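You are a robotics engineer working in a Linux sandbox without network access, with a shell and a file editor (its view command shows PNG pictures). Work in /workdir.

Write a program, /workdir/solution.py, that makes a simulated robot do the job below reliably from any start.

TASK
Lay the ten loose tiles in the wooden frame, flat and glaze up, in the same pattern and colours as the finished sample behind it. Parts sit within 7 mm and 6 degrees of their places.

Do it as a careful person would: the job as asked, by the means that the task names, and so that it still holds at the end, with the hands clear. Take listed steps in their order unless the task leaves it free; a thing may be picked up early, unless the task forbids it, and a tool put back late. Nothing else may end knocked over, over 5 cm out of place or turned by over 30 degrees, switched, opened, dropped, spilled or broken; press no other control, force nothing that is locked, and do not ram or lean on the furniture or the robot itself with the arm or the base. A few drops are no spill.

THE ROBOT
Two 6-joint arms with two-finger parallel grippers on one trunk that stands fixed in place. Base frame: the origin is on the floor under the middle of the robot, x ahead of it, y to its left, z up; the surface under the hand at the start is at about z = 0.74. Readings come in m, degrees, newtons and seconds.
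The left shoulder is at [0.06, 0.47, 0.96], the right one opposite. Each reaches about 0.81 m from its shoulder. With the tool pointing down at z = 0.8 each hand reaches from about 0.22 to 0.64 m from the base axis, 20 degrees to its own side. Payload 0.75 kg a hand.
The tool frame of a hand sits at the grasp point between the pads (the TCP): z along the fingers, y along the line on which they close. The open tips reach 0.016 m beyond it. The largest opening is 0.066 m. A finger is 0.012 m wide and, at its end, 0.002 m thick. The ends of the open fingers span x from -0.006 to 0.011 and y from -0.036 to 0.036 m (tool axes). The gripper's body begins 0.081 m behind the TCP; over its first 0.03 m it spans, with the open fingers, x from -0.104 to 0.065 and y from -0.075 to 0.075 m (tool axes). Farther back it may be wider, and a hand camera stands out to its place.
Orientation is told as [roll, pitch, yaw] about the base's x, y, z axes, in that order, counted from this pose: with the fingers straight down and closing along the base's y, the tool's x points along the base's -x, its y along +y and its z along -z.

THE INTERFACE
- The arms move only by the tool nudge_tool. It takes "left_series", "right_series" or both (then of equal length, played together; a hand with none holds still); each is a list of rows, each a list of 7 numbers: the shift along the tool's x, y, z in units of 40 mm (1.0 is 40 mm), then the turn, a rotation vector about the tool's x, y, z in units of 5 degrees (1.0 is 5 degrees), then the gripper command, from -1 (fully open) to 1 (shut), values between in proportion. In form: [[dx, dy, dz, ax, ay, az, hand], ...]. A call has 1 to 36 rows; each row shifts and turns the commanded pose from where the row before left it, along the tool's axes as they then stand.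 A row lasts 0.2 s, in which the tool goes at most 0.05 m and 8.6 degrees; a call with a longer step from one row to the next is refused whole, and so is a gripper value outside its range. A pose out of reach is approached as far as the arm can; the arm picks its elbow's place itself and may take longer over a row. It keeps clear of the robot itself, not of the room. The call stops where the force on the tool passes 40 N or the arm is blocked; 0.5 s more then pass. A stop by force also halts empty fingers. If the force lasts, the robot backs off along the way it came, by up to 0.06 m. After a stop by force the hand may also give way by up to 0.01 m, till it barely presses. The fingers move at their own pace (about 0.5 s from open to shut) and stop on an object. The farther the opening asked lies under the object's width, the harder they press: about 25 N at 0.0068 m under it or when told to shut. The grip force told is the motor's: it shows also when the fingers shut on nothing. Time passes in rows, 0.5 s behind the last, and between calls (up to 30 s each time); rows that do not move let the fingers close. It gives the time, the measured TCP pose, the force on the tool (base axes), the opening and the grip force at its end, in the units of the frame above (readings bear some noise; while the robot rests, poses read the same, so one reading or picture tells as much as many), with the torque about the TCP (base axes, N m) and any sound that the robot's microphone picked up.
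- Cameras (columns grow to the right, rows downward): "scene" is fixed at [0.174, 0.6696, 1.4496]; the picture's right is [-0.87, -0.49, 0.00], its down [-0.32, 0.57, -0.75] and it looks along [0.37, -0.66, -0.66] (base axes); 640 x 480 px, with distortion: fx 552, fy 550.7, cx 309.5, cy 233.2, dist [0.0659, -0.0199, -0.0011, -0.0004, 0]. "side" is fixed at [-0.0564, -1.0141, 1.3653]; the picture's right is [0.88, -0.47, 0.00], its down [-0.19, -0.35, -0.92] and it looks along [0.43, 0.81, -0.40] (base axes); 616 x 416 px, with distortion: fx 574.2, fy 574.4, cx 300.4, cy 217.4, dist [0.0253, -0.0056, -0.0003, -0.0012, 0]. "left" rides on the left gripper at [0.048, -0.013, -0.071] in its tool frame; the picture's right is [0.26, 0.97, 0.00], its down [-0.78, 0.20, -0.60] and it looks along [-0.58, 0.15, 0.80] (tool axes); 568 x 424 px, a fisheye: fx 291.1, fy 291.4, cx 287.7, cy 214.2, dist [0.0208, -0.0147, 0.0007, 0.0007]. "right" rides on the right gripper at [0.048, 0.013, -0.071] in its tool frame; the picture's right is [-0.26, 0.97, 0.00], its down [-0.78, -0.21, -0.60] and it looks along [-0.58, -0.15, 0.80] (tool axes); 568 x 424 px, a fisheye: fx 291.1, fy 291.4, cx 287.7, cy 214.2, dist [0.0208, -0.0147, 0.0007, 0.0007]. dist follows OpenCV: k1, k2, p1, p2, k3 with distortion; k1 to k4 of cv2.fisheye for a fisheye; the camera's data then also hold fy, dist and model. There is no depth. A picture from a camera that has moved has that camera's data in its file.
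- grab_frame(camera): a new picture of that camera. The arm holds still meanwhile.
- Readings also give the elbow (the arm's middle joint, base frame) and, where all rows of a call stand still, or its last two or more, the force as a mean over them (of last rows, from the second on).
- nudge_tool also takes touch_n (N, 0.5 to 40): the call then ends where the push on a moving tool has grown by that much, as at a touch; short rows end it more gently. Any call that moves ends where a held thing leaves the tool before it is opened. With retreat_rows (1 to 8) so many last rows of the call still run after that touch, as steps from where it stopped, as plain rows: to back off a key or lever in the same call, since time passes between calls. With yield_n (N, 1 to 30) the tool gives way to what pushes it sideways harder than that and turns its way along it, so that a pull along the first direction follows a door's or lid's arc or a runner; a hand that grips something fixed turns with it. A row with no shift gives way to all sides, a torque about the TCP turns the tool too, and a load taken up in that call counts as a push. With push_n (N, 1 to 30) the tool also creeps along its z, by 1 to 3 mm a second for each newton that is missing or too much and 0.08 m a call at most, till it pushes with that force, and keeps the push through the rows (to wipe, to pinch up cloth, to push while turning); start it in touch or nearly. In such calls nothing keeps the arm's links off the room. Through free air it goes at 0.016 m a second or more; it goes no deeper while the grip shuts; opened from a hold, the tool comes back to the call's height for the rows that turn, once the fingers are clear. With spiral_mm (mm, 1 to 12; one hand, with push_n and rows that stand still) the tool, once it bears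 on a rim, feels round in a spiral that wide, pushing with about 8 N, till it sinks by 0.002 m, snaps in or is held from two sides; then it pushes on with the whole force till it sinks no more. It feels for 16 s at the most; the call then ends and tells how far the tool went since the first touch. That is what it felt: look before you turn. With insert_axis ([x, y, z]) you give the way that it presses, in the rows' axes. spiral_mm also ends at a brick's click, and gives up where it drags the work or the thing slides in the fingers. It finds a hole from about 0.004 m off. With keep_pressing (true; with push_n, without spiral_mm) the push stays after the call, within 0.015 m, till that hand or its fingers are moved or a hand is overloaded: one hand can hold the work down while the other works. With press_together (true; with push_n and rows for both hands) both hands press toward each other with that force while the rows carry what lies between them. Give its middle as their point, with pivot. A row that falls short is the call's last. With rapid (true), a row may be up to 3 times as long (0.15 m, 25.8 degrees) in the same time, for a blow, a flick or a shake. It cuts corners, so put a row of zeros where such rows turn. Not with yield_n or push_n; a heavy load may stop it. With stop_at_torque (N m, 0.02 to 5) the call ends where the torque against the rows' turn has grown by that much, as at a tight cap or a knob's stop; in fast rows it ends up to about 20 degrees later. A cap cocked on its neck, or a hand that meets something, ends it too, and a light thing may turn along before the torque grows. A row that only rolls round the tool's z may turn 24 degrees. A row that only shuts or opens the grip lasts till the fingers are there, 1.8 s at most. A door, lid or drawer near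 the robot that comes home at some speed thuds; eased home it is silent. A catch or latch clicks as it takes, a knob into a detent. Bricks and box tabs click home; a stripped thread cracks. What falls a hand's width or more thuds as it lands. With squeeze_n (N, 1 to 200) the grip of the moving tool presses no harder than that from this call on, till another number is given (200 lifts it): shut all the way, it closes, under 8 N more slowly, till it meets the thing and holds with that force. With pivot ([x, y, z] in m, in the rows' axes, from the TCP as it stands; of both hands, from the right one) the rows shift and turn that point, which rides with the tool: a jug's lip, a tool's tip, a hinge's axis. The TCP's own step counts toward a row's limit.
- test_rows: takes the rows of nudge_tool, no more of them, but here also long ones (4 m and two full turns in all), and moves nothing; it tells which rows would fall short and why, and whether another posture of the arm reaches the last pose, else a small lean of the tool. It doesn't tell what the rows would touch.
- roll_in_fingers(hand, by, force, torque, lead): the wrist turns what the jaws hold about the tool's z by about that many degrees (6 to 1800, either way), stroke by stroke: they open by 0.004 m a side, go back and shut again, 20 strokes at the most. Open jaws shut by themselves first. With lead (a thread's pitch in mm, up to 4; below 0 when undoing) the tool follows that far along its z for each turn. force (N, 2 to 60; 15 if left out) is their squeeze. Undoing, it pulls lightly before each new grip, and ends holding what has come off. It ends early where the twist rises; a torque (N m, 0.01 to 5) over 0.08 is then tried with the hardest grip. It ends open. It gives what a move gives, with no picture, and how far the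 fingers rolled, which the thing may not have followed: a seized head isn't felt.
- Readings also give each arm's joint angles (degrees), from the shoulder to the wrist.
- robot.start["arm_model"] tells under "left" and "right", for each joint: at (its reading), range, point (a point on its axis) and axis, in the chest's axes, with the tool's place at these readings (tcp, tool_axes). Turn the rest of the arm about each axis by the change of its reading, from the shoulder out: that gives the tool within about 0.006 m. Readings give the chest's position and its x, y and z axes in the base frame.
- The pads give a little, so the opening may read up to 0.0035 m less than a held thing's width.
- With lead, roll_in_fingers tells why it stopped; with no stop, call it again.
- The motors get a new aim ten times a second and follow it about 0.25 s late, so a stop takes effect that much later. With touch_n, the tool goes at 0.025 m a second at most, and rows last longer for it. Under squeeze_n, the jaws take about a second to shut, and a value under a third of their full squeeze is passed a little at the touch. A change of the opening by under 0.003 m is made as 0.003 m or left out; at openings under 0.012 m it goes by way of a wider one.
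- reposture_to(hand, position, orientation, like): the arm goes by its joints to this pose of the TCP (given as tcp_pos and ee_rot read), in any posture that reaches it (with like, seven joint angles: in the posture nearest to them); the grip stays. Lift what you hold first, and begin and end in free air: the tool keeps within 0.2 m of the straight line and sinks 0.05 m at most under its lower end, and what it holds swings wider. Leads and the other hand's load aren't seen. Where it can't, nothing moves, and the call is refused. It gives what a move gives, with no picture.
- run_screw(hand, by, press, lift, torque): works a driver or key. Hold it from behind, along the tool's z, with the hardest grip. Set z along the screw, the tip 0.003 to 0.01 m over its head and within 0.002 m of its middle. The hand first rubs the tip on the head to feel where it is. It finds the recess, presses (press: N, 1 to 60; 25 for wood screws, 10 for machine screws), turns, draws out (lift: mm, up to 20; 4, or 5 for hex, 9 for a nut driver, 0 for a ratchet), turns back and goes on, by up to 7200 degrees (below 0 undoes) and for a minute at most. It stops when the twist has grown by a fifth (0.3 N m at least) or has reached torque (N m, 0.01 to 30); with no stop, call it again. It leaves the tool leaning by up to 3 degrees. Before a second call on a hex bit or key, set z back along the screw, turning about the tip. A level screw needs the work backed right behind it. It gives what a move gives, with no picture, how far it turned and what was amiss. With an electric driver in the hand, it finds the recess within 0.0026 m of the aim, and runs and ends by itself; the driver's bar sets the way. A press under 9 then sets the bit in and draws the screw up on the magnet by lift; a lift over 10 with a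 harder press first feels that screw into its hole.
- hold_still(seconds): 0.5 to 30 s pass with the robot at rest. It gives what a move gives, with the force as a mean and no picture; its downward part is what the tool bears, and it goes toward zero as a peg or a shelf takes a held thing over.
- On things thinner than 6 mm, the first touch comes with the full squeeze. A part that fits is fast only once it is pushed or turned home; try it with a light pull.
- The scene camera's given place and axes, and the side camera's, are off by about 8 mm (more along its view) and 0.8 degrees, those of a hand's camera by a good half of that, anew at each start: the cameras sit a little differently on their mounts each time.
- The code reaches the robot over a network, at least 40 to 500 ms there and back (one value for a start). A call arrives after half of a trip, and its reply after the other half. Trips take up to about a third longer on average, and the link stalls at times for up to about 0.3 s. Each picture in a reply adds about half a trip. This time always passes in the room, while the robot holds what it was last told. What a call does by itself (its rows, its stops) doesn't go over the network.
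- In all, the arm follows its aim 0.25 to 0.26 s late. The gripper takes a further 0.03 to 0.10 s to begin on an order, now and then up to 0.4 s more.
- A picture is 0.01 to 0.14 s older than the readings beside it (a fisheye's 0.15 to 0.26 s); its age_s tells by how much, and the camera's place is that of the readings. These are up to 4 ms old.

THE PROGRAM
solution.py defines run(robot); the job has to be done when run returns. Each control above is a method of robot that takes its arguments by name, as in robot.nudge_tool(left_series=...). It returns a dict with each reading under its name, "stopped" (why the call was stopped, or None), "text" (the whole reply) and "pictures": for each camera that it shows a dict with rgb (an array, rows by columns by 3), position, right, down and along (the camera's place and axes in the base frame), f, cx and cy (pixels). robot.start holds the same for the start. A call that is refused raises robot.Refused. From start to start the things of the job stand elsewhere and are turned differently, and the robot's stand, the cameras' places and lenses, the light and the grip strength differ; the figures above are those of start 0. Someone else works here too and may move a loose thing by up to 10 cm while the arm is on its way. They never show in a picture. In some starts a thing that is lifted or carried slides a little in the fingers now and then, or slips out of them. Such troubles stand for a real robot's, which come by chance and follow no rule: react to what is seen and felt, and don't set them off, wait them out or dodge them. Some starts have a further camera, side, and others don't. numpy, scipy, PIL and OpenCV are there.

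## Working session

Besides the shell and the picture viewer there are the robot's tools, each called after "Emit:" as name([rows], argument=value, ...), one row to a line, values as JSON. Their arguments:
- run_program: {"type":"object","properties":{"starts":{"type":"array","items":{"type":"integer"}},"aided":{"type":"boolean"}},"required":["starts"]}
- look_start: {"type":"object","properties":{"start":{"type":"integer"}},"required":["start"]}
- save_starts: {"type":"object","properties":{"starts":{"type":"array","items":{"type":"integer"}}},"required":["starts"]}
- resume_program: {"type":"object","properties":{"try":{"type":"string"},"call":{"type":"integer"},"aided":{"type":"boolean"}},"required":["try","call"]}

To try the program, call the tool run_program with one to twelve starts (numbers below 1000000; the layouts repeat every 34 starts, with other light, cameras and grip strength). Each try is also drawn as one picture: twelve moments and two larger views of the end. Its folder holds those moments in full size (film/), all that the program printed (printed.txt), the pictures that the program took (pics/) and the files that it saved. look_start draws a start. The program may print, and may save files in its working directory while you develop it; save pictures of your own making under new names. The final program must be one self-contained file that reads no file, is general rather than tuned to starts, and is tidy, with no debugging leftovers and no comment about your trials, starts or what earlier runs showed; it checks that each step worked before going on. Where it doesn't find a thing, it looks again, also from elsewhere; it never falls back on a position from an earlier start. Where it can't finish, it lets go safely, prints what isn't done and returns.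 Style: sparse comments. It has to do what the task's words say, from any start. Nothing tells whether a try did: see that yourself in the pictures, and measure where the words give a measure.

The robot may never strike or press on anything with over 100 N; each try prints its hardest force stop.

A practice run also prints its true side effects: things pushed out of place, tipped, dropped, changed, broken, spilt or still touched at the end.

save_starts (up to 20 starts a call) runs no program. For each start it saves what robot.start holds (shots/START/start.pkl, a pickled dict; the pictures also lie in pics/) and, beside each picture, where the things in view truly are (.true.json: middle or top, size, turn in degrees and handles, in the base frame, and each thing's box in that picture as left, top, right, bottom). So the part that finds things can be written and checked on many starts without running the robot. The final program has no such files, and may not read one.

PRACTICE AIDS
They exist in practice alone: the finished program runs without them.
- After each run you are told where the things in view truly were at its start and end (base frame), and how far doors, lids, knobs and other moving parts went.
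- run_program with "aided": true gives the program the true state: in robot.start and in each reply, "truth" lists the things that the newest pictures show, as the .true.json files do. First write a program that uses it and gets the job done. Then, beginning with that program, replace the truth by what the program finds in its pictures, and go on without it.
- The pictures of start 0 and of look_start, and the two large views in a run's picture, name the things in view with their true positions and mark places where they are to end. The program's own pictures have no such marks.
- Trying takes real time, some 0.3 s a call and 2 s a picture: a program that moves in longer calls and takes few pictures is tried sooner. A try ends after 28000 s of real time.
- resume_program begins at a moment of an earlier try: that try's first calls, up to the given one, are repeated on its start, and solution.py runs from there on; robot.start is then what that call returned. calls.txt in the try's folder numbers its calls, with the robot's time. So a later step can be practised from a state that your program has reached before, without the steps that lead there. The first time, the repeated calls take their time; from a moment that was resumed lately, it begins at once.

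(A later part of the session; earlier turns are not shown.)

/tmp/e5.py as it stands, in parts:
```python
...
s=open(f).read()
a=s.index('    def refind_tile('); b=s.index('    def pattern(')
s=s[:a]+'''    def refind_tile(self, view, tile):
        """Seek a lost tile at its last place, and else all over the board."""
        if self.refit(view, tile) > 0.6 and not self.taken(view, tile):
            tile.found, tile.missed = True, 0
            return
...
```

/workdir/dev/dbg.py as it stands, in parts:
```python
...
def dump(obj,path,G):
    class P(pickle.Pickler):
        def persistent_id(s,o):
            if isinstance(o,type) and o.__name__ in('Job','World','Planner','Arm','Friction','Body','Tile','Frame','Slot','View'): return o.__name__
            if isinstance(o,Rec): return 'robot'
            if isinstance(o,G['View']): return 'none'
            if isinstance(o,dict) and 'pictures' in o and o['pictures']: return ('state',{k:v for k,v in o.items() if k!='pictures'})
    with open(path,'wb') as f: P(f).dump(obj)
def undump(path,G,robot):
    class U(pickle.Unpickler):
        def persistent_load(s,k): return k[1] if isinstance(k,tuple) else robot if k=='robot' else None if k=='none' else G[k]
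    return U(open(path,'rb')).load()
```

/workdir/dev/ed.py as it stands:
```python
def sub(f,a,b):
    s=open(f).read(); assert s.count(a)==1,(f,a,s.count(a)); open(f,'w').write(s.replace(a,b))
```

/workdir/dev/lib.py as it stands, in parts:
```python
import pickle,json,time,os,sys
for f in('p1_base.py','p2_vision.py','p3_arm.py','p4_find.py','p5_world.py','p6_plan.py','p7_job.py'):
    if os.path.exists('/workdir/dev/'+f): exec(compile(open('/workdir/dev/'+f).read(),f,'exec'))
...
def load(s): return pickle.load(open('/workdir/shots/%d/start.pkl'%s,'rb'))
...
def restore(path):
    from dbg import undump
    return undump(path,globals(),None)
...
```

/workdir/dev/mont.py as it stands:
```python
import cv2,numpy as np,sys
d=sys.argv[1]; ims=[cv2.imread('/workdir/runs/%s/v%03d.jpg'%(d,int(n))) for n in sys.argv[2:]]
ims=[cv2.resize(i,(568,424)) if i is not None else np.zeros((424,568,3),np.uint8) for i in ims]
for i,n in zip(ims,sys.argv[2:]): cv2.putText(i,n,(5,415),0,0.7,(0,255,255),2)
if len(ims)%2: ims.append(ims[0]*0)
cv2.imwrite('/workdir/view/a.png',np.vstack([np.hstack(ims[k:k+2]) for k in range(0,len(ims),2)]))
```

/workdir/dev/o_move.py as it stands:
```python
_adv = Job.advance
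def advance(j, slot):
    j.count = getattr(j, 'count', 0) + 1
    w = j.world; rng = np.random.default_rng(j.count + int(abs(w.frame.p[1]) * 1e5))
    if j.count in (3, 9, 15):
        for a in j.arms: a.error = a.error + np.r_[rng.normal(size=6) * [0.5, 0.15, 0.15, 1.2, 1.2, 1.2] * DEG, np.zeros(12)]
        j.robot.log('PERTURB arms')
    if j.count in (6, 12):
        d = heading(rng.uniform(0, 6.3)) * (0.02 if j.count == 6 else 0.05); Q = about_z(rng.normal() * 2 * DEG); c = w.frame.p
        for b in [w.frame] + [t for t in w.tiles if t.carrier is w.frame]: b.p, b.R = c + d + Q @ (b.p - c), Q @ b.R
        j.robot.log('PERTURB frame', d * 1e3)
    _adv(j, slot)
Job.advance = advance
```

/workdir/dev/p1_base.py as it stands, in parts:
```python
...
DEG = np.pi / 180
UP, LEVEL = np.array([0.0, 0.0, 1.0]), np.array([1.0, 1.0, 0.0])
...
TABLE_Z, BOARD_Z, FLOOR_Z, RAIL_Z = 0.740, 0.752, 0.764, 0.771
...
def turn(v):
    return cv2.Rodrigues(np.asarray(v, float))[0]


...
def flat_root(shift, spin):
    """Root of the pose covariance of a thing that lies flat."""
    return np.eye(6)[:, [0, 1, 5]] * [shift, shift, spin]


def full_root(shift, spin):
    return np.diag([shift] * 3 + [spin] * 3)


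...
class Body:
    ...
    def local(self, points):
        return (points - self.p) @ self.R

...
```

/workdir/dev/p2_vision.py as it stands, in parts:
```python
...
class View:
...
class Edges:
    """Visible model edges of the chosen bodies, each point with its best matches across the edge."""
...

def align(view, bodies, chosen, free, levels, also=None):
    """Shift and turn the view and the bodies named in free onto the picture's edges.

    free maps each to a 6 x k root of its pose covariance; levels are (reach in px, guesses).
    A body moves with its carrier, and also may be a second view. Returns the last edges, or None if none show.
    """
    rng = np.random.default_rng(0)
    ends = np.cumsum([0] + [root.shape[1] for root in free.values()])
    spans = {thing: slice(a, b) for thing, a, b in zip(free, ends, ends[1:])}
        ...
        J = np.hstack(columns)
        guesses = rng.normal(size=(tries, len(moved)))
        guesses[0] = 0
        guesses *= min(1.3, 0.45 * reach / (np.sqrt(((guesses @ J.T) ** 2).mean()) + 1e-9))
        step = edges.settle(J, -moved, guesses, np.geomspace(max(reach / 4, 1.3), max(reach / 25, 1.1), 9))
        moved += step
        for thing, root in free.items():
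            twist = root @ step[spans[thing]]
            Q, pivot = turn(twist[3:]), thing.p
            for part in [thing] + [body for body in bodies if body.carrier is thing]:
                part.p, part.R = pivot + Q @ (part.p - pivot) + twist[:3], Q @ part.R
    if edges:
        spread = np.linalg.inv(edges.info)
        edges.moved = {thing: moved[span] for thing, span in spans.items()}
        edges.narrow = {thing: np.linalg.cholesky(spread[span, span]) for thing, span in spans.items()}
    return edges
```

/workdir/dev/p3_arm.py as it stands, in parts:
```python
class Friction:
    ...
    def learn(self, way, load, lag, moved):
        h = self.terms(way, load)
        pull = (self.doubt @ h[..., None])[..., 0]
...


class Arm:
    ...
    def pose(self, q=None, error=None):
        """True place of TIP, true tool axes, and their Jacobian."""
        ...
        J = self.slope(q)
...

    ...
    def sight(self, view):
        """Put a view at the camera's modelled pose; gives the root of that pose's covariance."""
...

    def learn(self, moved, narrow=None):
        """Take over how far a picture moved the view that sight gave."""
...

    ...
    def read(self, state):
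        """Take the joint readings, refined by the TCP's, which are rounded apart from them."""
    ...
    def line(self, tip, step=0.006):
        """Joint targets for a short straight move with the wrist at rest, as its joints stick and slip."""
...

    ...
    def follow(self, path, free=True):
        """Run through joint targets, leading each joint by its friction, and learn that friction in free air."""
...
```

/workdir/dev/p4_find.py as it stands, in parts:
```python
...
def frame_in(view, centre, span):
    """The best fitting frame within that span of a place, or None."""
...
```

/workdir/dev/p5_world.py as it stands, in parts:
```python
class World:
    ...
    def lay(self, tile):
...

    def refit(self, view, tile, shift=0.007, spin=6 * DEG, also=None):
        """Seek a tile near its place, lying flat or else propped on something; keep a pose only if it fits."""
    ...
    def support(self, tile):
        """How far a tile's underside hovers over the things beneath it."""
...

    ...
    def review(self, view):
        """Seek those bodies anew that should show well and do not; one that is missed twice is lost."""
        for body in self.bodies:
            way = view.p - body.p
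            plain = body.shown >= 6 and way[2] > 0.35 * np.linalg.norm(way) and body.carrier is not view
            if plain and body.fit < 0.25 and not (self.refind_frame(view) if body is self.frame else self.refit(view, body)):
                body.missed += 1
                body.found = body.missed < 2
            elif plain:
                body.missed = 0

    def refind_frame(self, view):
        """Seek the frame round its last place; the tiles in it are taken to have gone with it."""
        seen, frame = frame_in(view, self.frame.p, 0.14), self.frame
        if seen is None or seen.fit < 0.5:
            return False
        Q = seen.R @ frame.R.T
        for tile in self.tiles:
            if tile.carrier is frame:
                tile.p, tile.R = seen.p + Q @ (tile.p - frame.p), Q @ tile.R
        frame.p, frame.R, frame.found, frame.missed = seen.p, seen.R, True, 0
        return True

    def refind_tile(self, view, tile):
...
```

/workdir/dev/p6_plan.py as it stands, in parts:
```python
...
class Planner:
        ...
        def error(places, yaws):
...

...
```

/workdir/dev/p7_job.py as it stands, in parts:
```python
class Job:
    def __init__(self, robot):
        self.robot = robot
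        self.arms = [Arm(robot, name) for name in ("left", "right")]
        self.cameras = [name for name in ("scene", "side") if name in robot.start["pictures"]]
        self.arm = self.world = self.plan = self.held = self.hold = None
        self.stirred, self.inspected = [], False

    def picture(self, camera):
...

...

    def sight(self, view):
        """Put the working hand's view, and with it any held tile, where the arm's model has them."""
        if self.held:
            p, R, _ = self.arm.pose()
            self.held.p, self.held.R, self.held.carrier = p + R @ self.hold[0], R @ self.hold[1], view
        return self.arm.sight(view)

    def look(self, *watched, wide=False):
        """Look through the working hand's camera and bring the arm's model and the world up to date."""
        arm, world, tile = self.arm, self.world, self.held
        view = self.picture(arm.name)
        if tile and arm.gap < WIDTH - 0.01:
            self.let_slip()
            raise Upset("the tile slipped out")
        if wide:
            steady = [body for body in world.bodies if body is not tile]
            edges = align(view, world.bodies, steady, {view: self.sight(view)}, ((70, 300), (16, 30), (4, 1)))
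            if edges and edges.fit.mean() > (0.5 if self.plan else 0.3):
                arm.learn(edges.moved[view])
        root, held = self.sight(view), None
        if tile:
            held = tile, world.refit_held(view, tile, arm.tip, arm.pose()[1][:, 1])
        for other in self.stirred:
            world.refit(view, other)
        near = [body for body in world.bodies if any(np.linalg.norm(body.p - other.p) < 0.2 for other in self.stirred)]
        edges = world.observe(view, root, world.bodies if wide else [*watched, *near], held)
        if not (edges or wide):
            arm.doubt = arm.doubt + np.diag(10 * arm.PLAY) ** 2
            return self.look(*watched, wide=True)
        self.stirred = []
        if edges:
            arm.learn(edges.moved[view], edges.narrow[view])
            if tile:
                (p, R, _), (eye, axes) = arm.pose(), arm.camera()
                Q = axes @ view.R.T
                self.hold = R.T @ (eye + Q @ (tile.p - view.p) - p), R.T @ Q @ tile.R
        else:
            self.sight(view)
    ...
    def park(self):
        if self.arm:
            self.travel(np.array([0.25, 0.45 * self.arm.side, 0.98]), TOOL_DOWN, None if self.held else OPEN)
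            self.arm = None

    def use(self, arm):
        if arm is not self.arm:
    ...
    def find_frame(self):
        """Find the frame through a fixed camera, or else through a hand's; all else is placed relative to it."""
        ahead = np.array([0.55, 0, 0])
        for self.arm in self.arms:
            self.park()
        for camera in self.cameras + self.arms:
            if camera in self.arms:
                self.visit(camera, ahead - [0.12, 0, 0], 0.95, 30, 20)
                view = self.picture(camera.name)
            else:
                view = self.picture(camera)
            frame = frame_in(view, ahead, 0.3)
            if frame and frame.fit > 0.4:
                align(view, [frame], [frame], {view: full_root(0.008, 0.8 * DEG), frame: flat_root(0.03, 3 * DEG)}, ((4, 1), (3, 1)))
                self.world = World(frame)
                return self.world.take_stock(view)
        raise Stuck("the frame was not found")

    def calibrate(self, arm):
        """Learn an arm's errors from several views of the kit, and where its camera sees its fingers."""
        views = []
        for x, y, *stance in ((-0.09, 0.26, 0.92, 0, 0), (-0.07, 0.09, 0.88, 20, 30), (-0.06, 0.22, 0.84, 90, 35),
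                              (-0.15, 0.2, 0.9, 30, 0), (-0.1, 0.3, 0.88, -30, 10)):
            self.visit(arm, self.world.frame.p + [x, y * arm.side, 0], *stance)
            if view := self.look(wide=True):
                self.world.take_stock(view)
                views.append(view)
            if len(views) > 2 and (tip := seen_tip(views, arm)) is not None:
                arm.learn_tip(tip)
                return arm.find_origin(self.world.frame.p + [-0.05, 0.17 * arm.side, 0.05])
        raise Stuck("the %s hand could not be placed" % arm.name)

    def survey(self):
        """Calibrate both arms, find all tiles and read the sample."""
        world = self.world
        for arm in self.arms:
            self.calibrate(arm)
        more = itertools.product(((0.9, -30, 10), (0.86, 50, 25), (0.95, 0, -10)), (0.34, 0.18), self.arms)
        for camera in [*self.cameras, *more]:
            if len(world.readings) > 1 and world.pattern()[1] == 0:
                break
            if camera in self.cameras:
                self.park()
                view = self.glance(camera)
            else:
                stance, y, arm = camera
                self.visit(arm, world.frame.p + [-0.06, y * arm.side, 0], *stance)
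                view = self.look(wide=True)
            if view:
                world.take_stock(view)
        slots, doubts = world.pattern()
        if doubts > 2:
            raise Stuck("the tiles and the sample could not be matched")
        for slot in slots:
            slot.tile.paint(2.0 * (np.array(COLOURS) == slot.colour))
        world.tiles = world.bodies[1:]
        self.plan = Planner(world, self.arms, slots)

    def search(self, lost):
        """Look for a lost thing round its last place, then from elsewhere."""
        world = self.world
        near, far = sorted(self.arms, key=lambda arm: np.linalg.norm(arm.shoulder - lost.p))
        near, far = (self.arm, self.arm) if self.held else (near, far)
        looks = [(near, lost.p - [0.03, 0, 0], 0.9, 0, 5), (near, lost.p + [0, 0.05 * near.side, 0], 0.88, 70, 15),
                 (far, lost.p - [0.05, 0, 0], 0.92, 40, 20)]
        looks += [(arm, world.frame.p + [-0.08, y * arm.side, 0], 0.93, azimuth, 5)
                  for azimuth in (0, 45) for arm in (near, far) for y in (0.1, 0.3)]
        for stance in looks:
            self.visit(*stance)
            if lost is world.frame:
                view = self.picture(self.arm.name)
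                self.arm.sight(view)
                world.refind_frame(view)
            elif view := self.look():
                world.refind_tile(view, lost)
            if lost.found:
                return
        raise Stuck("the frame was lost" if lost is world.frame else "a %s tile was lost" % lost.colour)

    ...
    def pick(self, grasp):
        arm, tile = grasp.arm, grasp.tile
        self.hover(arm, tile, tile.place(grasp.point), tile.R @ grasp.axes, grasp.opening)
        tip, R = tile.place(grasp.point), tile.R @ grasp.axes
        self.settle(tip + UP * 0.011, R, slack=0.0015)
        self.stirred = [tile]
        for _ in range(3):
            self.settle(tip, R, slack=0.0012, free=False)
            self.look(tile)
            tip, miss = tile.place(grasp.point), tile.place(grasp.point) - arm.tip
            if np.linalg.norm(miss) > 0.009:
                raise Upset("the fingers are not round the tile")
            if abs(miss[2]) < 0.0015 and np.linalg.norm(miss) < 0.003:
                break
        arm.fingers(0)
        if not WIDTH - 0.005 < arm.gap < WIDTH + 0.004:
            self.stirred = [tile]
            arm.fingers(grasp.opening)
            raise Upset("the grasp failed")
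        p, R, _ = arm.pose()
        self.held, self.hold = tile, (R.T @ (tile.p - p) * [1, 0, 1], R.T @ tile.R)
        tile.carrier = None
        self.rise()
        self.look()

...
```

```bash
cd /workdir/dev; cat > tmp_v.py <<'E'
from lib import *
import glob,re
ims=[]
for run,n0,ns in(('026_start110',179,(181,183,185)),('026_start195',262,(264,266,268)),('026_start77',390,(392,394,396))):
    j=restore('/workdir/runs/%s/l%03d.pkl'%(run,n0))[0]; a=j.arm
    R={int(l.split()[0][1:]):l for l in open('/workdir/runs/%s/replies.txt'%run)}
    print(run,a.name,a.error[:6]/DEG,a.error[12:]*1e3)
    for n in ns:
        if not os.path.exists('/workdir/runs/%s/p%03d.pkl'%(run,n)): n+=1
        pic,T,fr=pickle.load(open('/workdir/runs/%s/p%03d.pkl'%(run,n),'rb'))
        a.q=np.delete(eval(re.search(a.name+r'_joint angles: (\[[^\]]*\])',R[n-1]).group(1)),2)*DEG
        v=View(pic); a.sight(v); s=frame_in(v,j.world.frame.p,0.14)
        print(n,s and (s.p*1e3,s.yaw/DEG,round(s.fit,2),s.shown),'believed',j.world.frame.p*1e3)
        im=np.asarray(pic['rgb'])[...,::-1].copy()
        if s:
            e=Edges(v,[s],[s],3)
            for p in e.px: cv2.circle(im,tuple(p.astype(int).tolist()),1,(0,255,0),-1)
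        ims.append(cv2.resize(im,(426,318)))
cv2.imwrite('/workdir/view/a.png',np.vstack([np.hstack(ims[k:k+3]) for k in range(0,9,3)]))
E
python3 tmp_v.py
```

```text
Traceback (most recent call last):
  File "/workdir/dev/tmp_v.py", line 5, in <module>
    j=restore('/workdir/runs/%s/l%03d.pkl'%(run,n0))[0]; a=j.arm
      ~~~~~~~^^^^^^^^^^^^^^^^^^^^^^^^^^^^^^^^^^^^^^^
  File "/workdir/dev/lib.py", line 18, in restore
    return undump(path,globals(),None)
  File "/workdir/dev/dbg.py", line 40, in undump
    return U(open(path,'rb')).load()
             ~~~~^^^^^^^^^^^
FileNotFoundError: [Errno 2] No such file or directory: '/workdir/runs/026_start110/l179.pkl'
```

View /workdir/view/a.png

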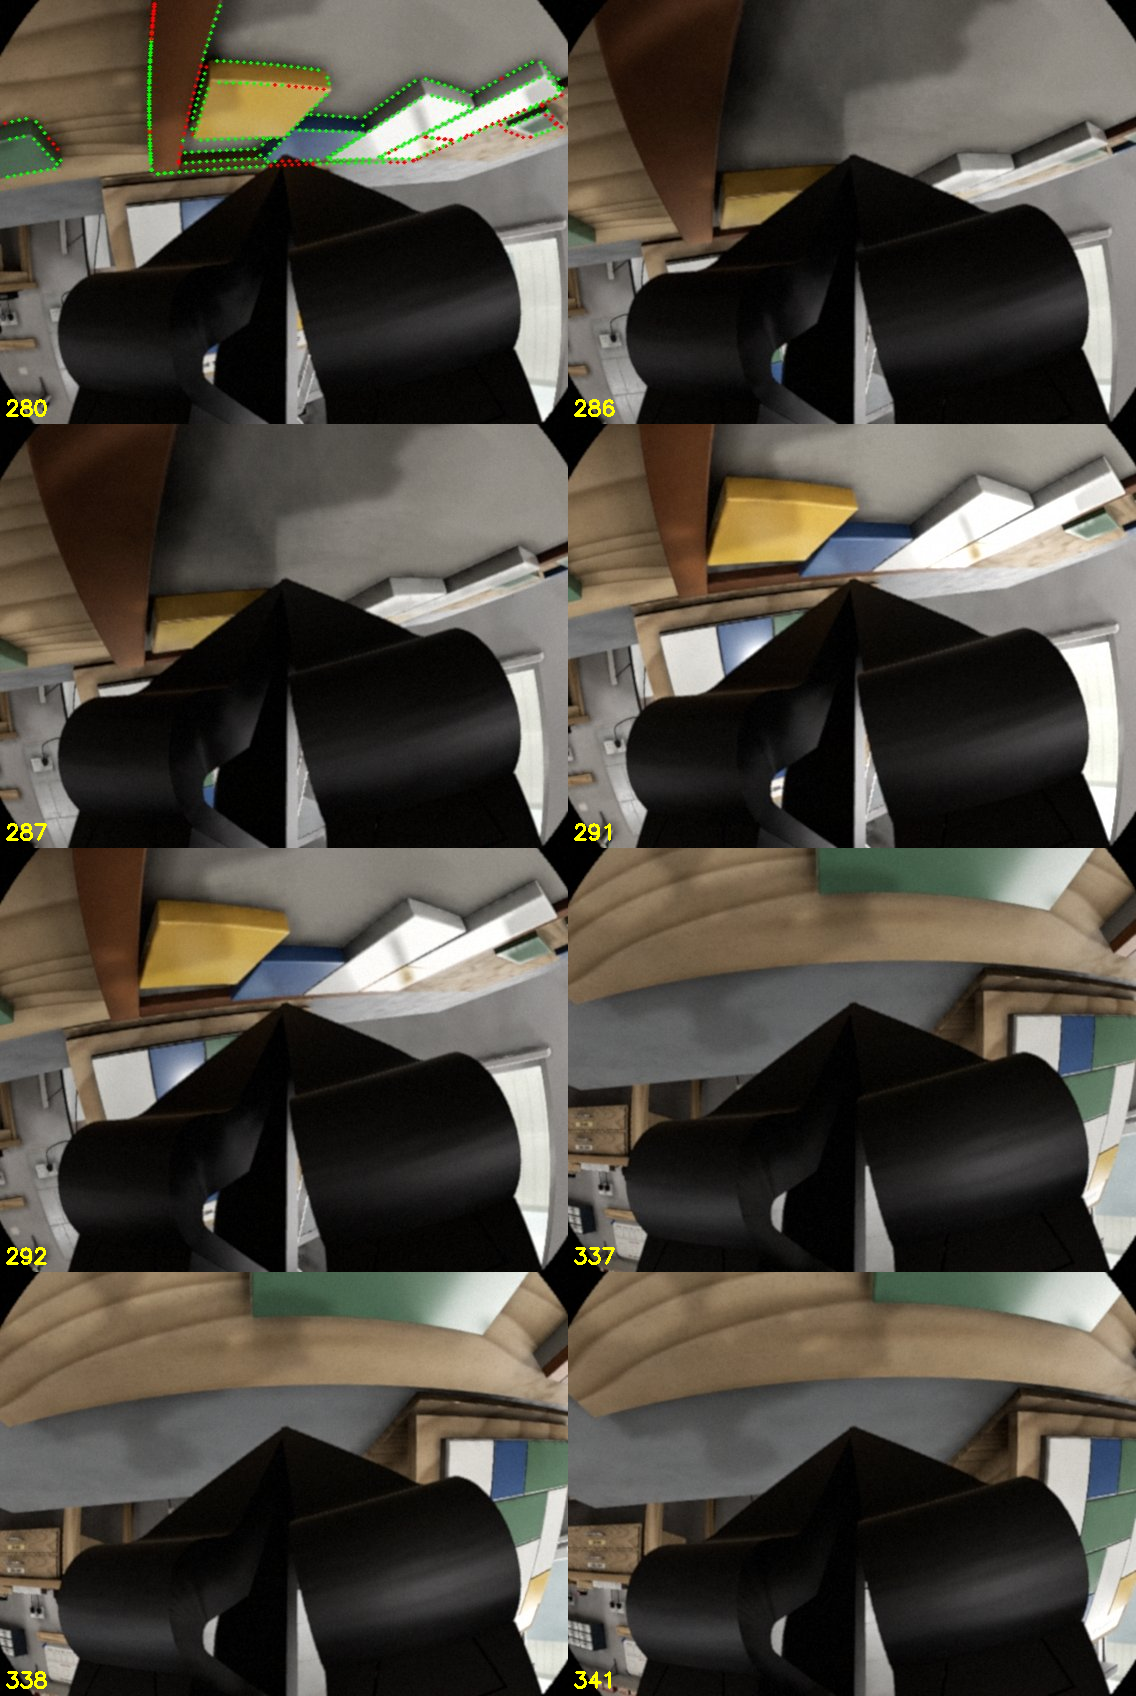

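```bash
cd /workdir/dev; sed -i "s/%(run,n0))\[0\]/%(run,n0-1))[0]/" tmp_v.py; python3 tmp_v.py
```

```text
026_start110 right [ 1.41  0.38 -1.45 -5.08 -1.41 -1.55] [ -5.72 -10.29   0.48 -15.63   0.9   -0.66]
181 (array([587.26,  -9.08, 764.  ]), np.float64(-0.9529222083083821), np.float64(0.45), 360) believed [538.09 -24.16 764.  ]
183 None believed [538.09 -24.16 764.  ]
185 None believed [538.09 -24.16 764.  ]
026_start195 right [ 0.43  0.24 -0.2   1.1   5.27 -1.31] [-0.04  0.66  0.29 15.49 -5.88  0.58]
264 (array([585.42,  14.25, 764.  ]), np.float64(1.0780758713026612), np.float64(0.44), 333) believed [635.7   -3.61 764.  ]
266 (array([586.96,  11.84, 764.  ]), np.float64(0.8084970774912958), np.float64(0.6), 349) believed [635.7   -3.61 764.  ]
268 (array([586.61,  12.71, 764.  ]), np.float64(1.0239410105949842), np.float64(0.41), 255) believed [635.7   -3.61 764.  ]
026_start77 left [-0.89 -0.4   0.14 -0.9   2.72  2.36] [ 6.15 -2.93  2.55  1.81  4.24 -2.2 ]
392 (array([560.98,  -7.92, 764.  ]), np.float64(2.1524277659920226), np.float64(0.38), 419) believed [557.36 -16.79 764.  ]
394 (array([558.64, -15.45, 764.  ]), np.float64(2.5155805568555563), np.float64(0.5), 326) believed [557.36 -16.79 764.  ]
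396 (array([559.89, -11.49, 764.  ]), np.float64(2.238508299324351), np.float64(0.39), 295) believed [557.36 -16.79 764.  ]
```

View /workdir/view/a.png

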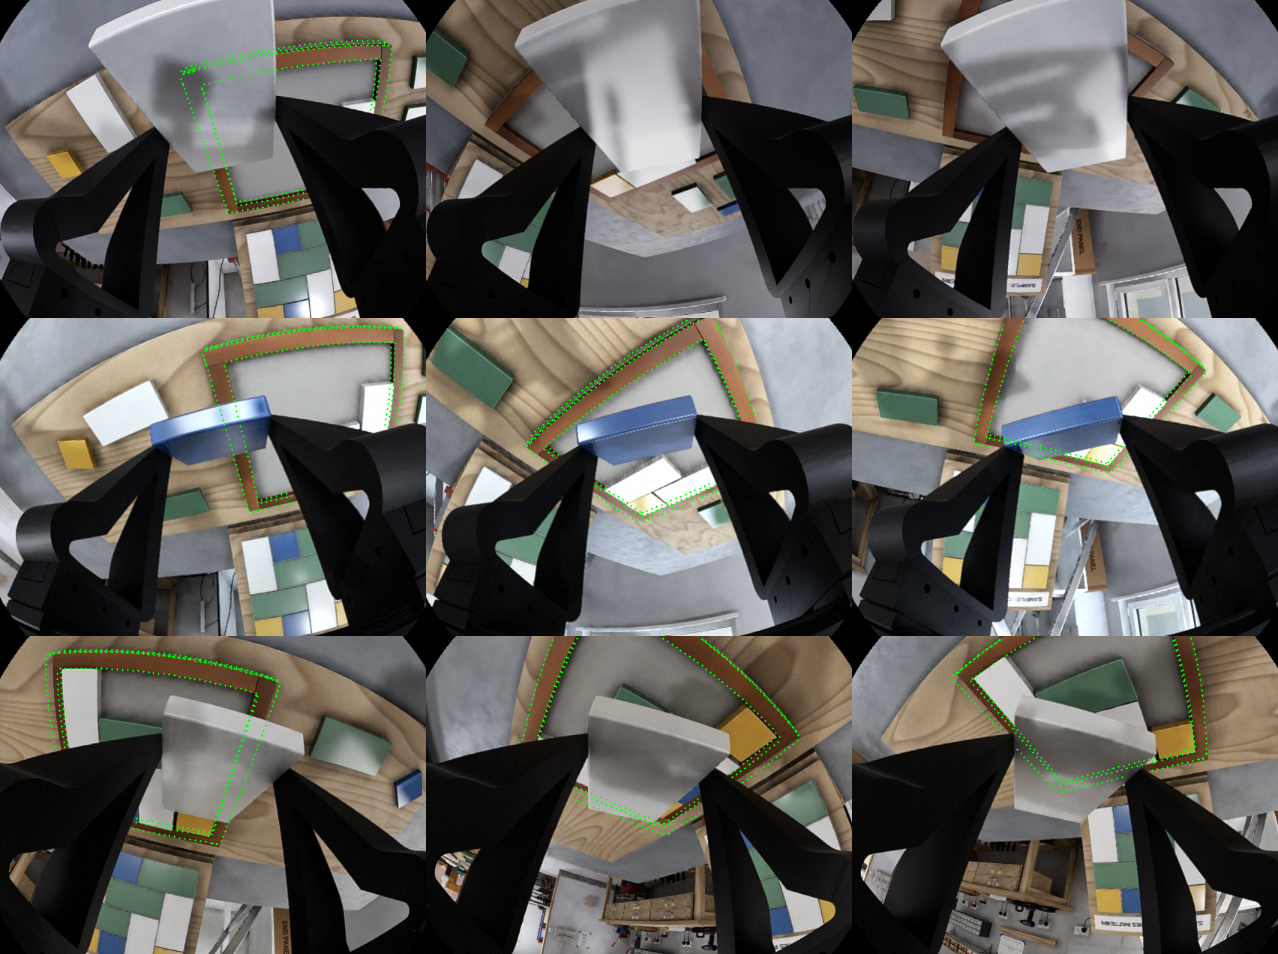

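```bash
cd /workdir/dev; mkdir -p old/v26; cp p?_*.py old/v26/; cat > tmp_e.py <<'E'
from ed import sub
sub('p7_job.py','''    def look(self, *watched, wide=False):''','''    def orient(self, view):
        """Seek a view more widely if it fits its surroundings poorly, and take over a clearly better fit."""
        arm, bodies = self.arm, self.world.bodies
        steady = [body for body in bodies if body is self.world.frame or body not in (self.held, *self.stirred)]

        def seek(*levels):
            edges = align(view, bodies, steady, {view: self.sight(view)}, levels)
            return edges.fit.sum() / (edges.count + 20) if edges else 0, edges

        near = seek((16, 20), (5, 1), (3, 1))[0] if self.plan else 0
        if near < 0.55:
            doubt, arm.doubt = arm.doubt, arm.doubt + np.diag(10 * arm.PLAY) ** 2 * bool(self.plan)
            far, edges = seek((70, 300), (16, 30), (5, 1), (3, 1))
            if far > max(near + 0.08, 0.45 if self.plan else 0.28):
                return arm.learn(edges.moved[view])
            arm.doubt = doubt

    def look(self, *watched):''')
sub('p7_job.py','''        if wide:
            steady = [body for body in world.bodies if body is not tile]
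            edges = align(view, world.bodies, steady, {view: self.sight(view)}, ((70, 300), (16, 30), (4, 1)))
            if edges and edges.fit.mean() > (0.5 if self.plan else 0.3):
                arm.learn(edges.moved[view])
''','''        self.orient(view)
''')
sub('p7_job.py','''world.bodies if wide else [*watched, *near], held)
        if not (edges or wide):
            arm.doubt = arm.doubt + np.diag(10 * arm.PLAY) ** 2
            return self.look(*watched, wide=True)
''','''[*watched, *near] if self.plan else world.bodies, held)
''')
s=open('p7_job.py').read().replace('self.look(wide=True)','self.look()'); open('p7_job.py','w').write(s)
E
python3 tmp_e.py; cat > t_look.py <<'E'
"""t_look.py DIR tag step run...: replay recorded looks, plain and with perturbed arm errors"""
import sys,glob,pickle,os,time
src,tag,step=sys.argv[1:4]
for f in sorted(glob.glob(src+'/p?_*.py')): exec(compile(open(f).read(),f,'exec'))
from dbg import undump
out={}
for run in sys.argv[4:]:
  for f in sorted(glob.glob('/workdir/runs/%s/l[0-9]*.pkl'%run))[::int(step)]:
    n=int(os.path.basename(f)[1:-4]); pf='/workdir/runs/%s/p%03d.pkl'%(run,n)
    if not os.path.exists(pf): continue
    pic=pickle.load(open(pf,'rb'))[0]; res=[]
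    for k in range(3):
        j,w,kw=undump(f,globals(),None)
        if not j.plan or kw: break
        j.picture=lambda c:View(pic); a=j.arm; F=(j.world.frame.p,j.world.frame.R)
        if k: a.error=a.error+np.r_[np.random.default_rng(n*3+k).normal(size=6)*[0.5,0.3,0.3,1.2,1.2,1.2]*DEG*(0.6,1.2)[k-1],np.zeros(12)]
        t0=a.tip; t=time.process_time()
        try: v=j.look(*w); st='ok' if v else 'nofit'
        except Upset as e: st='upset'
        res.append((st,j.world.frame.local(a.tip),(t0-F[0])@F[1],time.process_time()-t,a.tip-t0))
    if len(res)==3: out[run,n]=res
pickle.dump(out,open('lk_%s.pkl'%tag,'wb'))
E
R="025_start161 025_start116 025_start95 024_start61"; export OMP_NUM_THREADS=1 OPENBLAS_NUM_THREADS=1; R="025_start161 025_start116 025_start95"; (timeout 560 python3 t_look.py old/v26 old 2 $R & timeout 560 python3 t_look.py . new 2 $R; wait); cat > t_lookc.py <<'E'
import pickle,sys,numpy as np
A=pickle.load(open('lk_old.pkl','rb'))
for tag in sys.argv[1:]:
    B=pickle.load(open('lk_%s.pkl'%tag,'rb')); K=[k for k in A if k in B and A[k][0][0]=='ok']
    for i in range(3):
        e=np.array([np.linalg.norm(B[k][i][1]-A[k][0][1])*1e3 for k in K]); st=np.array([B[k][i][0] for k in K])
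        print(tag,i,len(K),'pre %.1f'%np.median([np.linalg.norm(B[k][i][2]-A[k][0][1])*1e3 for k in K]),'err',np.percentile(e,[50,90,97]).round(1),'ok&>3mm',((e>3)&(st=='ok')).sum(),'nofit',(st=='nofit').sum(),'upset',(st=='upset').sum(),'t %.2f'%np.mean([B[k][i][3] for k in K]))
        if i==0: print('   ',[(k,round(x,1)) for k,x in zip(K,e.tolist()) if x>1])
E
python3 t_lookc.py old new
```

```text
old 0 239 pre 0.5 err [0. 0. 0.] ok&>3mm 0 nofit 0 upset 0 t 0.21
    []
old 1 239 pre 4.9 err [1.2 4.7 8. ] ok&>3mm 44 nofit 0 upset 0 t 0.25
old 2 239 pre 8.8 err [ 1.5  9.1 15.3] ok&>3mm 79 nofit 3 upset 0 t 0.38
new 0 239 pre 0.5 err [0. 0. 0.] ok&>3mm 2 nofit 1 upset 0 t 0.28
    [(('025_start161', 325), 3.3), (('025_start161', 338), 20.6), (('025_start161', 343), 7.8)]
new 1 239 pre 4.9 err [0.8 2.2 3.8] ok&>3mm 14 nofit 2 upset 0 t 0.32
new 2 239 pre 8.8 err [0.4 3.2 9.2] ok&>3mm 22 nofit 4 upset 0 t 0.40
```

```bash
cd /workdir/dev; grep -E "^\[(32[0-9]|33[0-9]|34[0-7]) " ../runs/025_start161/log.txt | cut -c1-170; python3 - <<'E'
import pickle,numpy as np
np.set_printoptions(precision=1,suppress=True)
A=pickle.load(open('lk_old.pkl','rb'));B=pickle.load(open('lk_new.pkl','rb'))
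P={d['n']:d for d in pickle.load(open('pose_025_start161.pkl','rb'))[0]}
for n in(325,338,343):
    k=('025_start161',n); print(n,A[k][0][0],A[k][0][1]*1e3,B[k][0][0],B[k][0][1]*1e3,'pre',A[k][0][2]*1e3, n in P and (P[n]['d'][:3]*1e3,np.degrees(P[n]['d'][3:]),P[n]['fit'],np.degrees(P[n]['q'])))
E
python3 mont.py 025_start161 325 338 339 343
```

```text
[325 457s]   look r fit 0.60 tip [25.9, -16.8, 2.9] B1#3(65.1,-23.6,5.0 y-0.0 t0.0 fit0.47/7) true+(-2.1,0.6,0.0 y1.0 t0)
[330 464s]   look r fit 0.71 tip [45.4, -22.6, 36.0] B1#3(77.9,-24.0,5.0 y-1.3 t0.0 fit0.66/22) true+(-0.9,0.0,0.0 y0.3 t0)
[330 464s] PICK right Y1#7(-54.3,-338.7,-7.0 y71.5 t0.0 fit0.00/0) true+(-0.7,1.7,0.0 y-0.5 t0) az-18 lean47 cost 3.46 pt [0.0, 11.0, 0.0] open 66.0
[333 468s]   look r fit 0.70 tip [-71.1, -341.2, 34.3] Y1#7(-53.8,-339.3,-7.0 y71.5 t0.0 fit0.50/18) true+(-1.2,2.3,0.0 y-0.5 t0)
[333 468s]   look r fit 0.70 tip [-71.1, -341.2, 34.3] Y1#7(-53.8,-339.3,-7.0 y71.5 t0.0 fit0.50/18) true+(-1.2,2.3,0.0 y-0.5 t0)
[339 474s]   look r NOFIT tip [-64.2, -335.7, -7.4] Y1#7(-53.8,-339.3,-7.0 y71.5 t0.0 fit0.04/14) true+(-1.2,2.3,0.0 y-0.5 t0)
[339 474s]   look r NOFIT tip [-64.2, -335.7, -7.4] Y1#7(-53.8,-339.3,-7.0 y71.5 t0.0 fit0.04/14) true+(-1.2,2.3,0.0 y-0.5 t0)
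[341 478s] UPSET the grasp failed
[341 478s] RECOVER
[344 479s]   look r fit 0.73 tip [-55.9, -323.8, 50.6]
[344 479s]   look r fit 0.73 tip [-55.9, -323.8, 50.6]
[344 479s] PICK right Y1#7(-59.7,-339.3,-7.0 y70.1 t0.0 fit0.52/18) true+(4.7,2.3,0.0 y0.9 t0) az-19 lean47 cost 3.56 pt [0.0, 11.0, 0.0] open 66.0
[346 482s]   look r fit 0.67 tip [-68.9, -337.5, 39.4] Y1#7(-58.4,-339.9,-7.0 y70.3 t0.0 fit0.50/18) true+(3.4,2.9,0.0 y0.7 t0)
325 ok [ 25.9 -16.8   2.9] ok [ 22.8 -15.7   2.8] pre [ 28.9 -20.4   4.6] (array([-4.9,  2.8, -1.6]), array([0.4, 0.4, 0.8]), np.float64(0.6281492825310825), array([ 41.7,  61.2,  58.3, -42.1,   4. ,  44.7]))
338 ok [ -55.5 -323.4    6.6] nofit [ -64.2 -335.7   -7.4] pre [ -64.2 -335.7   -7.4] (array([ 9.2, 10.2,  5.2]), array([ 1.6, -4.6,  1.8]), np.float64(0.688274696583735), array([  32.9,   34.9,  114.9, -103.6,   29.9,  144.3]))
343 ok [ -52.5 -324.3   50.4] ok [ -55.5 -320.2   56.3] pre [ -64.2 -334.1   38. ] (array([10.2, 10. ,  5.3]), array([ 1.2, -4.8,  1.3]), np.float64(0.7229178355790302), array([  33. ,   27.5,  117.9, -102.6,   29.9,  143.1]))
```

View /workdir/view/a.png

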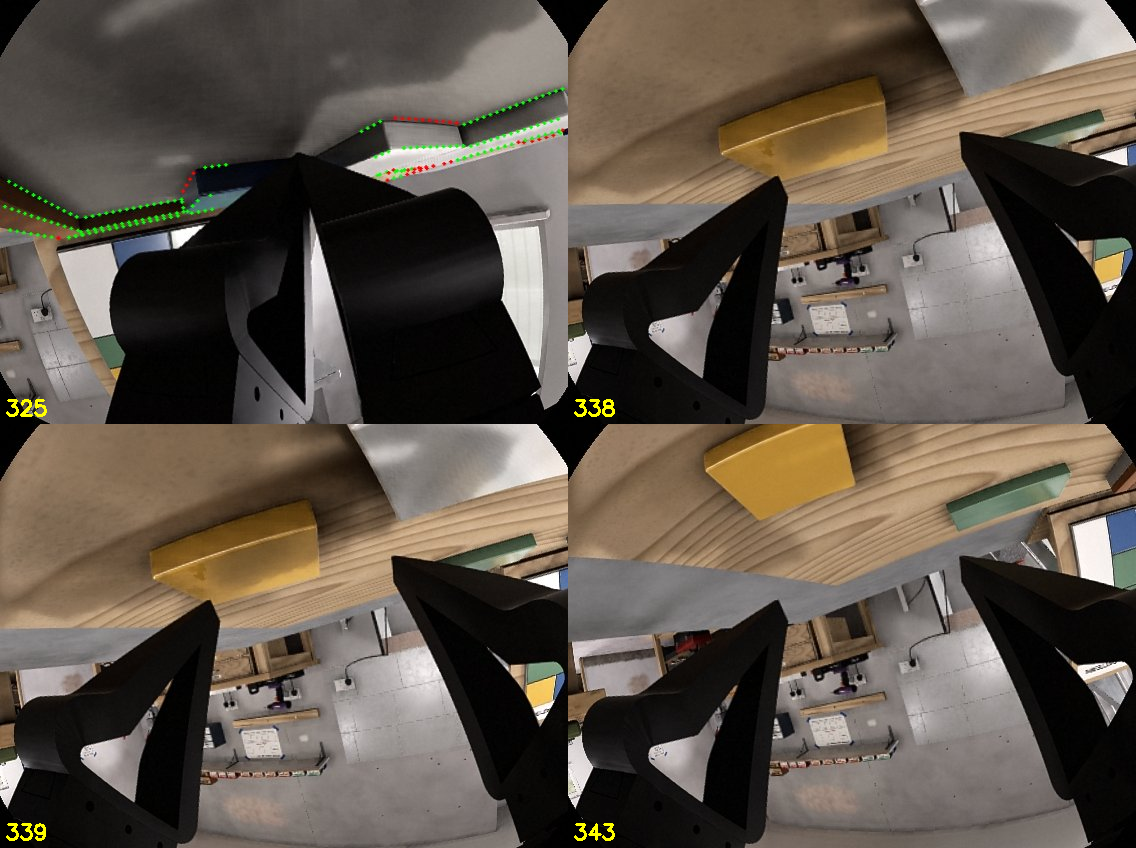

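```bash
cd /workdir/dev; cat > tmp_e.py <<'E'
from ed import sub
sub('p5_world.py','''    def refind_frame(self, view):
        """Seek the frame round its last place; the tiles in it are taken to have gone with it."""
        seen, frame = frame_in(view, self.frame.p, 0.14), self.frame
        if seen is None or seen.fit < 0.5:
            return False
        Q = seen.R @ frame.R.T
        for tile in self.tiles:
            if tile.carrier is frame:
                tile.p, tile.R = seen.p + Q @ (tile.p - frame.p), Q @ tile.R
        frame.p, frame.R, frame.found, frame.missed = seen.p, seen.R, True, 0
        return True
''','''    def refind_frame(self, view, root):
        """Seek the frame round its last place; the tiles in it are taken to have gone with it."""
        frame, bodies = self.frame, self.bodies
        seen, before = frame_in(view, frame.p, 0.14), (frame.p, frame.R)
        if seen is None:
            return False
        move(frame, seen.p, seen.R, self.tiles)
        edges = align(view, bodies, [frame], {view: root, frame: flat_root(0.01, 2 * DEG)}, ((10, 20), (4, 1), (3, 1)))
        if edges is None or edges.count < 80 or edges.fit.mean() < 0.5:
            move(frame, *before, self.tiles)
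            return False
        frame.found, frame.missed = True, 0
        return True
''')
sub('p5_world.py','''            if plain and body.fit < 0.25 and not (self.refind_frame(view) if body is self.frame else self.refit(view, body)):
                body.missed += 1
                body.found = body.missed < 2
            elif plain:
                body.missed = 0
''','''            if plain:
                there = body.fit > 0.25 or (self.refind_frame(view, flat_root(0, 0)) if body is self.frame else self.refit(view, body))
                body.missed = 0 if there else body.missed + 1
                body.found = body.missed < 2
''')
sub('p2_vision.py','''def align(view,''','''def move(thing, p, R, bodies):
    """Give a thing this pose and take along the bodies that it carries."""
    Q = R @ thing.R.T
    for body in bodies:
        if body.carrier is thing:
            body.p, body.R = p + Q @ (body.p - thing.p), Q @ body.R
    thing.p, thing.R = p, R


def align(view,''')
sub('p2_vision.py','''            Q, pivot = turn(twist[3:]), thing.p
            for part in [thing] + [body for body in bodies if body.carrier is thing]:
                part.p, part.R = pivot + Q @ (part.p - pivot) + twist[:3], Q @ part.R
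''','''            move(thing, thing.p + twist[:3], turn(twist[3:]) @ thing.R, bodies)
''')
sub('p7_job.py','''            self.arm = None

    def use''','''            self.arm = self.arm if self.held else None

    def use''')
sub('p7_job.py','''        world = self.world
        near, far = sorted(''','''        world = self.world
        if lost is world.frame and self.cameras:
            self.park()
            if world.refind_frame(self.picture(self.cameras[0]), MOUNTING):
                return
        near, far = sorted(''')
sub('p7_job.py','''                self.arm.sight(view)
                world.refind_frame(view)
''','''                world.refind_frame(view, self.sight(view))
''')
sub('p7_job.py','{view: full_root(0.008, 0.8 * DEG), frame','{view: MOUNTING, frame')
sub('p7_job.py','class Job:','''MOUNTING = full_root(0.008, 0.8 * DEG)


class Job:''')
E
python3 tmp_e.py; grep -n "move\b" p?_*.py | grep -v '"""' | cut -c1-140; cat > tmp_v.py <<'E'
from lib import *
import glob,re
for run,n0 in(('026_start110',179),('026_start195',262),('026_start77',390)):
    R={int(l.split()[0][1:]):l for l in open('/workdir/runs/%s/replies.txt'%run)}
    for n in range(n0,n0+24):
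        if not os.path.exists('/workdir/runs/%s/p%03d.pkl'%(run,n)): continue
        j=restore('/workdir/runs/%s/l%03d.pkl'%(run,n0-1))[0]; a=j.arm
        pic,T,fr=pickle.load(open('/workdir/runs/%s/p%03d.pkl'%(run,n),'rb'))
        a.q=np.delete(eval(re.search(a.name+r'_joint angles: (\[[^\]]*\])',R[n-1]).group(1)),2)*DEG
        v=View(pic); ok=j.world.refind_frame(v,j.sight(v))
        print((n,ok and np.round(j.world.frame.p[:2]*1e3).tolist()),end=' ')
    print()
E
python3 tmp_v.py
```

```text
p2_vision.py:199:def move(thing, p, R, bodies):
p2_vision.py:236:            move(thing, thing.p + twist[:3], turn(twist[3:]) @ thing.R, bodies)
p5_world.py:130:        move(frame, seen.p, seen.R, self.tiles)
p5_world.py:133:            move(frame, *before, self.tiles)
p6_plan.py:91:            waiting.remove(self.slots[-1])
p6_plan.py:336:    def next_move(self, slot):
p6_plan.py:343:        return next(filter(None, (move(slot, margin) for move, margin in options)), None)
p7_job.py:350:        move = self.plan.next_move(slot)
p7_job.py:351:        if isinstance(move, Push):
p7_job.py:352:            self.push(move)
p7_job.py:353:        elif move:
p7_job.py:354:            self.pick(move)
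(181, [586.0, -8.0]) (183, False) (185, False) (187, [587.0, -9.0]) (189, False) (191, [587.0, -9.0]) (193, False) (195, False) (197, False) (199, False) (201, False) 
(264, [588.0, 16.0]) (266, [588.0, 14.0]) (268, [588.0, 16.0]) (270, False) (272, False) (274, False) (276, False) (278, [588.0, 14.0]) (280, False) (282, [588.0, 15.0]) (284, False) 
(392, [559.0, -13.0]) (394, [558.0, -17.0]) (396, [558.0, -13.0]) (398, [561.0, -10.0]) (400, False) (402, False) (404, False) (406, False) (408, False) (410, False) (412, False) 
```

```bash
cd /workdir/dev; sed -i -E 's/\bmove\((thing|frame)/relocate(\1/' p2_vision.py p5_world.py; cat > tmp_e.py <<'E'
from ed import sub
sub('p7_job.py','''    def sight(self, view):
        """Put the working hand's view, and with it any held tile, where the arm's model has them."""
        if self.held:
            p, R, _ = self.arm.pose()
            self.held.p, self.held.R, self.held.carrier = p + R @ self.hold[0], R @ self.hold[1], view
        return self.arm.sight(view)
''','''    def carry(self):
        """Put the held tile where the hand has it."""
        p, R, _ = self.arm.pose()
        self.held.p, self.held.R = p + R @ self.hold[0], R @ self.hold[1]

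    def sight(self, view):
        """Put the working hand's view, and with it any held tile, where the arm's model has them."""
        if self.held:
            self.carry()
            self.held.carrier = view
        return self.arm.sight(view)
''')
sub('p7_job.py','''        p, R, _ = arm.pose()
        tile.p, tile.R = p + R @ self.hold[0], R @ self.hold[1]
        self.world.lay(tile)
''','''        self.carry()
        self.world.lay(tile)
''')
sub('p7_job.py','''            arm = self.arm
            middle = arm.tip + arm.pose()[1] @ self.hold[0]
            drop = self.world.support(self.held) - 0.003
            arm.follow(arm.line(arm.tip - UP * np.clip(drop, 0, middle[2] - BOARD_Z)), False)
''','''            arm = self.arm
            for _ in range(3):
                self.carry()
                arm.follow(arm.line(arm.tip - UP * np.clip(self.world.support(self.held) - 0.003, 0, self.held.p[2] - BOARD_Z)), False)
''')
E
python3 tmp_e.py; sed -n '/def orient/,/def let_slip/p' p7_job.py; ./b.sh h1.py o_move.py
```

```text
    def orient(self, view):
        """Seek a view more widely if it fits its surroundings poorly, and take over a clearly better fit."""
        arm, bodies = self.arm, self.world.bodies
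        steady = [body for body in bodies if body is self.world.frame or body not in (self.held, *self.stirred)]

        def seek(*levels):
            edges = align(view, bodies, steady, {view: self.sight(view)}, levels)
            return edges.fit.sum() / (edges.count + 20) if edges else 0, edges

        near = seek((16, 20), (5, 1), (3, 1))[0] if self.plan else 0
        if near < 0.55:
            doubt, arm.doubt = arm.doubt, arm.doubt + np.diag(10 * arm.PLAY) ** 2 * bool(self.plan)
            far, edges = seek((70, 300), (16, 30), (5, 1), (3, 1))
            if far > max(near + 0.08, 0.45 if self.plan else 0.28):
                return arm.learn(edges.moved[view])
            arm.doubt = doubt

    def look(self, *watched):
        """Look through the working hand's camera and bring the arm's model and the world up to date."""
        arm, world, tile = self.arm, self.world, self.held
        view = self.picture(arm.name)
        if tile and arm.gap < WIDTH - 0.01:
            self.let_slip()
            raise Upset("the tile slipped out")
        self.orient(view)
        root, held = self.sight(view), None
        if tile:
            held = tile, world.refit_held(view, tile, arm.tip, arm.pose()[1][:, 1])
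        for other in self.stirred:
            world.refit(view, other)
        near = [body for body in world.bodies if any(np.linalg.norm(body.p - other.p) < 0.2 for other in self.stirred)]
        edges = world.observe(view, root, [*watched, *near] if self.plan else world.bodies, held)
        self.stirred = []
        if edges:
            arm.learn(edges.moved[view], edges.narrow[view])
            if tile:
                (p, R, _), (eye, axes) = arm.pose(), arm.camera()
                Q = axes @ view.R.T
                self.hold = R.T @ (eye + Q @ (tile.p - view.p) - p), R.T @ Q @ tile.R
        else:
            self.sight(view)
        world.review(view)
        for body in watched if arm.tip[2] > CARRY_Z - 0.015 else []:
            if body.shown < 3 or body.fit < 0.3:
                body.found = bool(world.refit(view, body) or world.refit(view, body, 0.015, 12 * DEG))
        if not all(body.found for body in (world.frame, *watched)):
            raise Upset("something has moved")
        return view if edges else None

    def let_slip(self):
```

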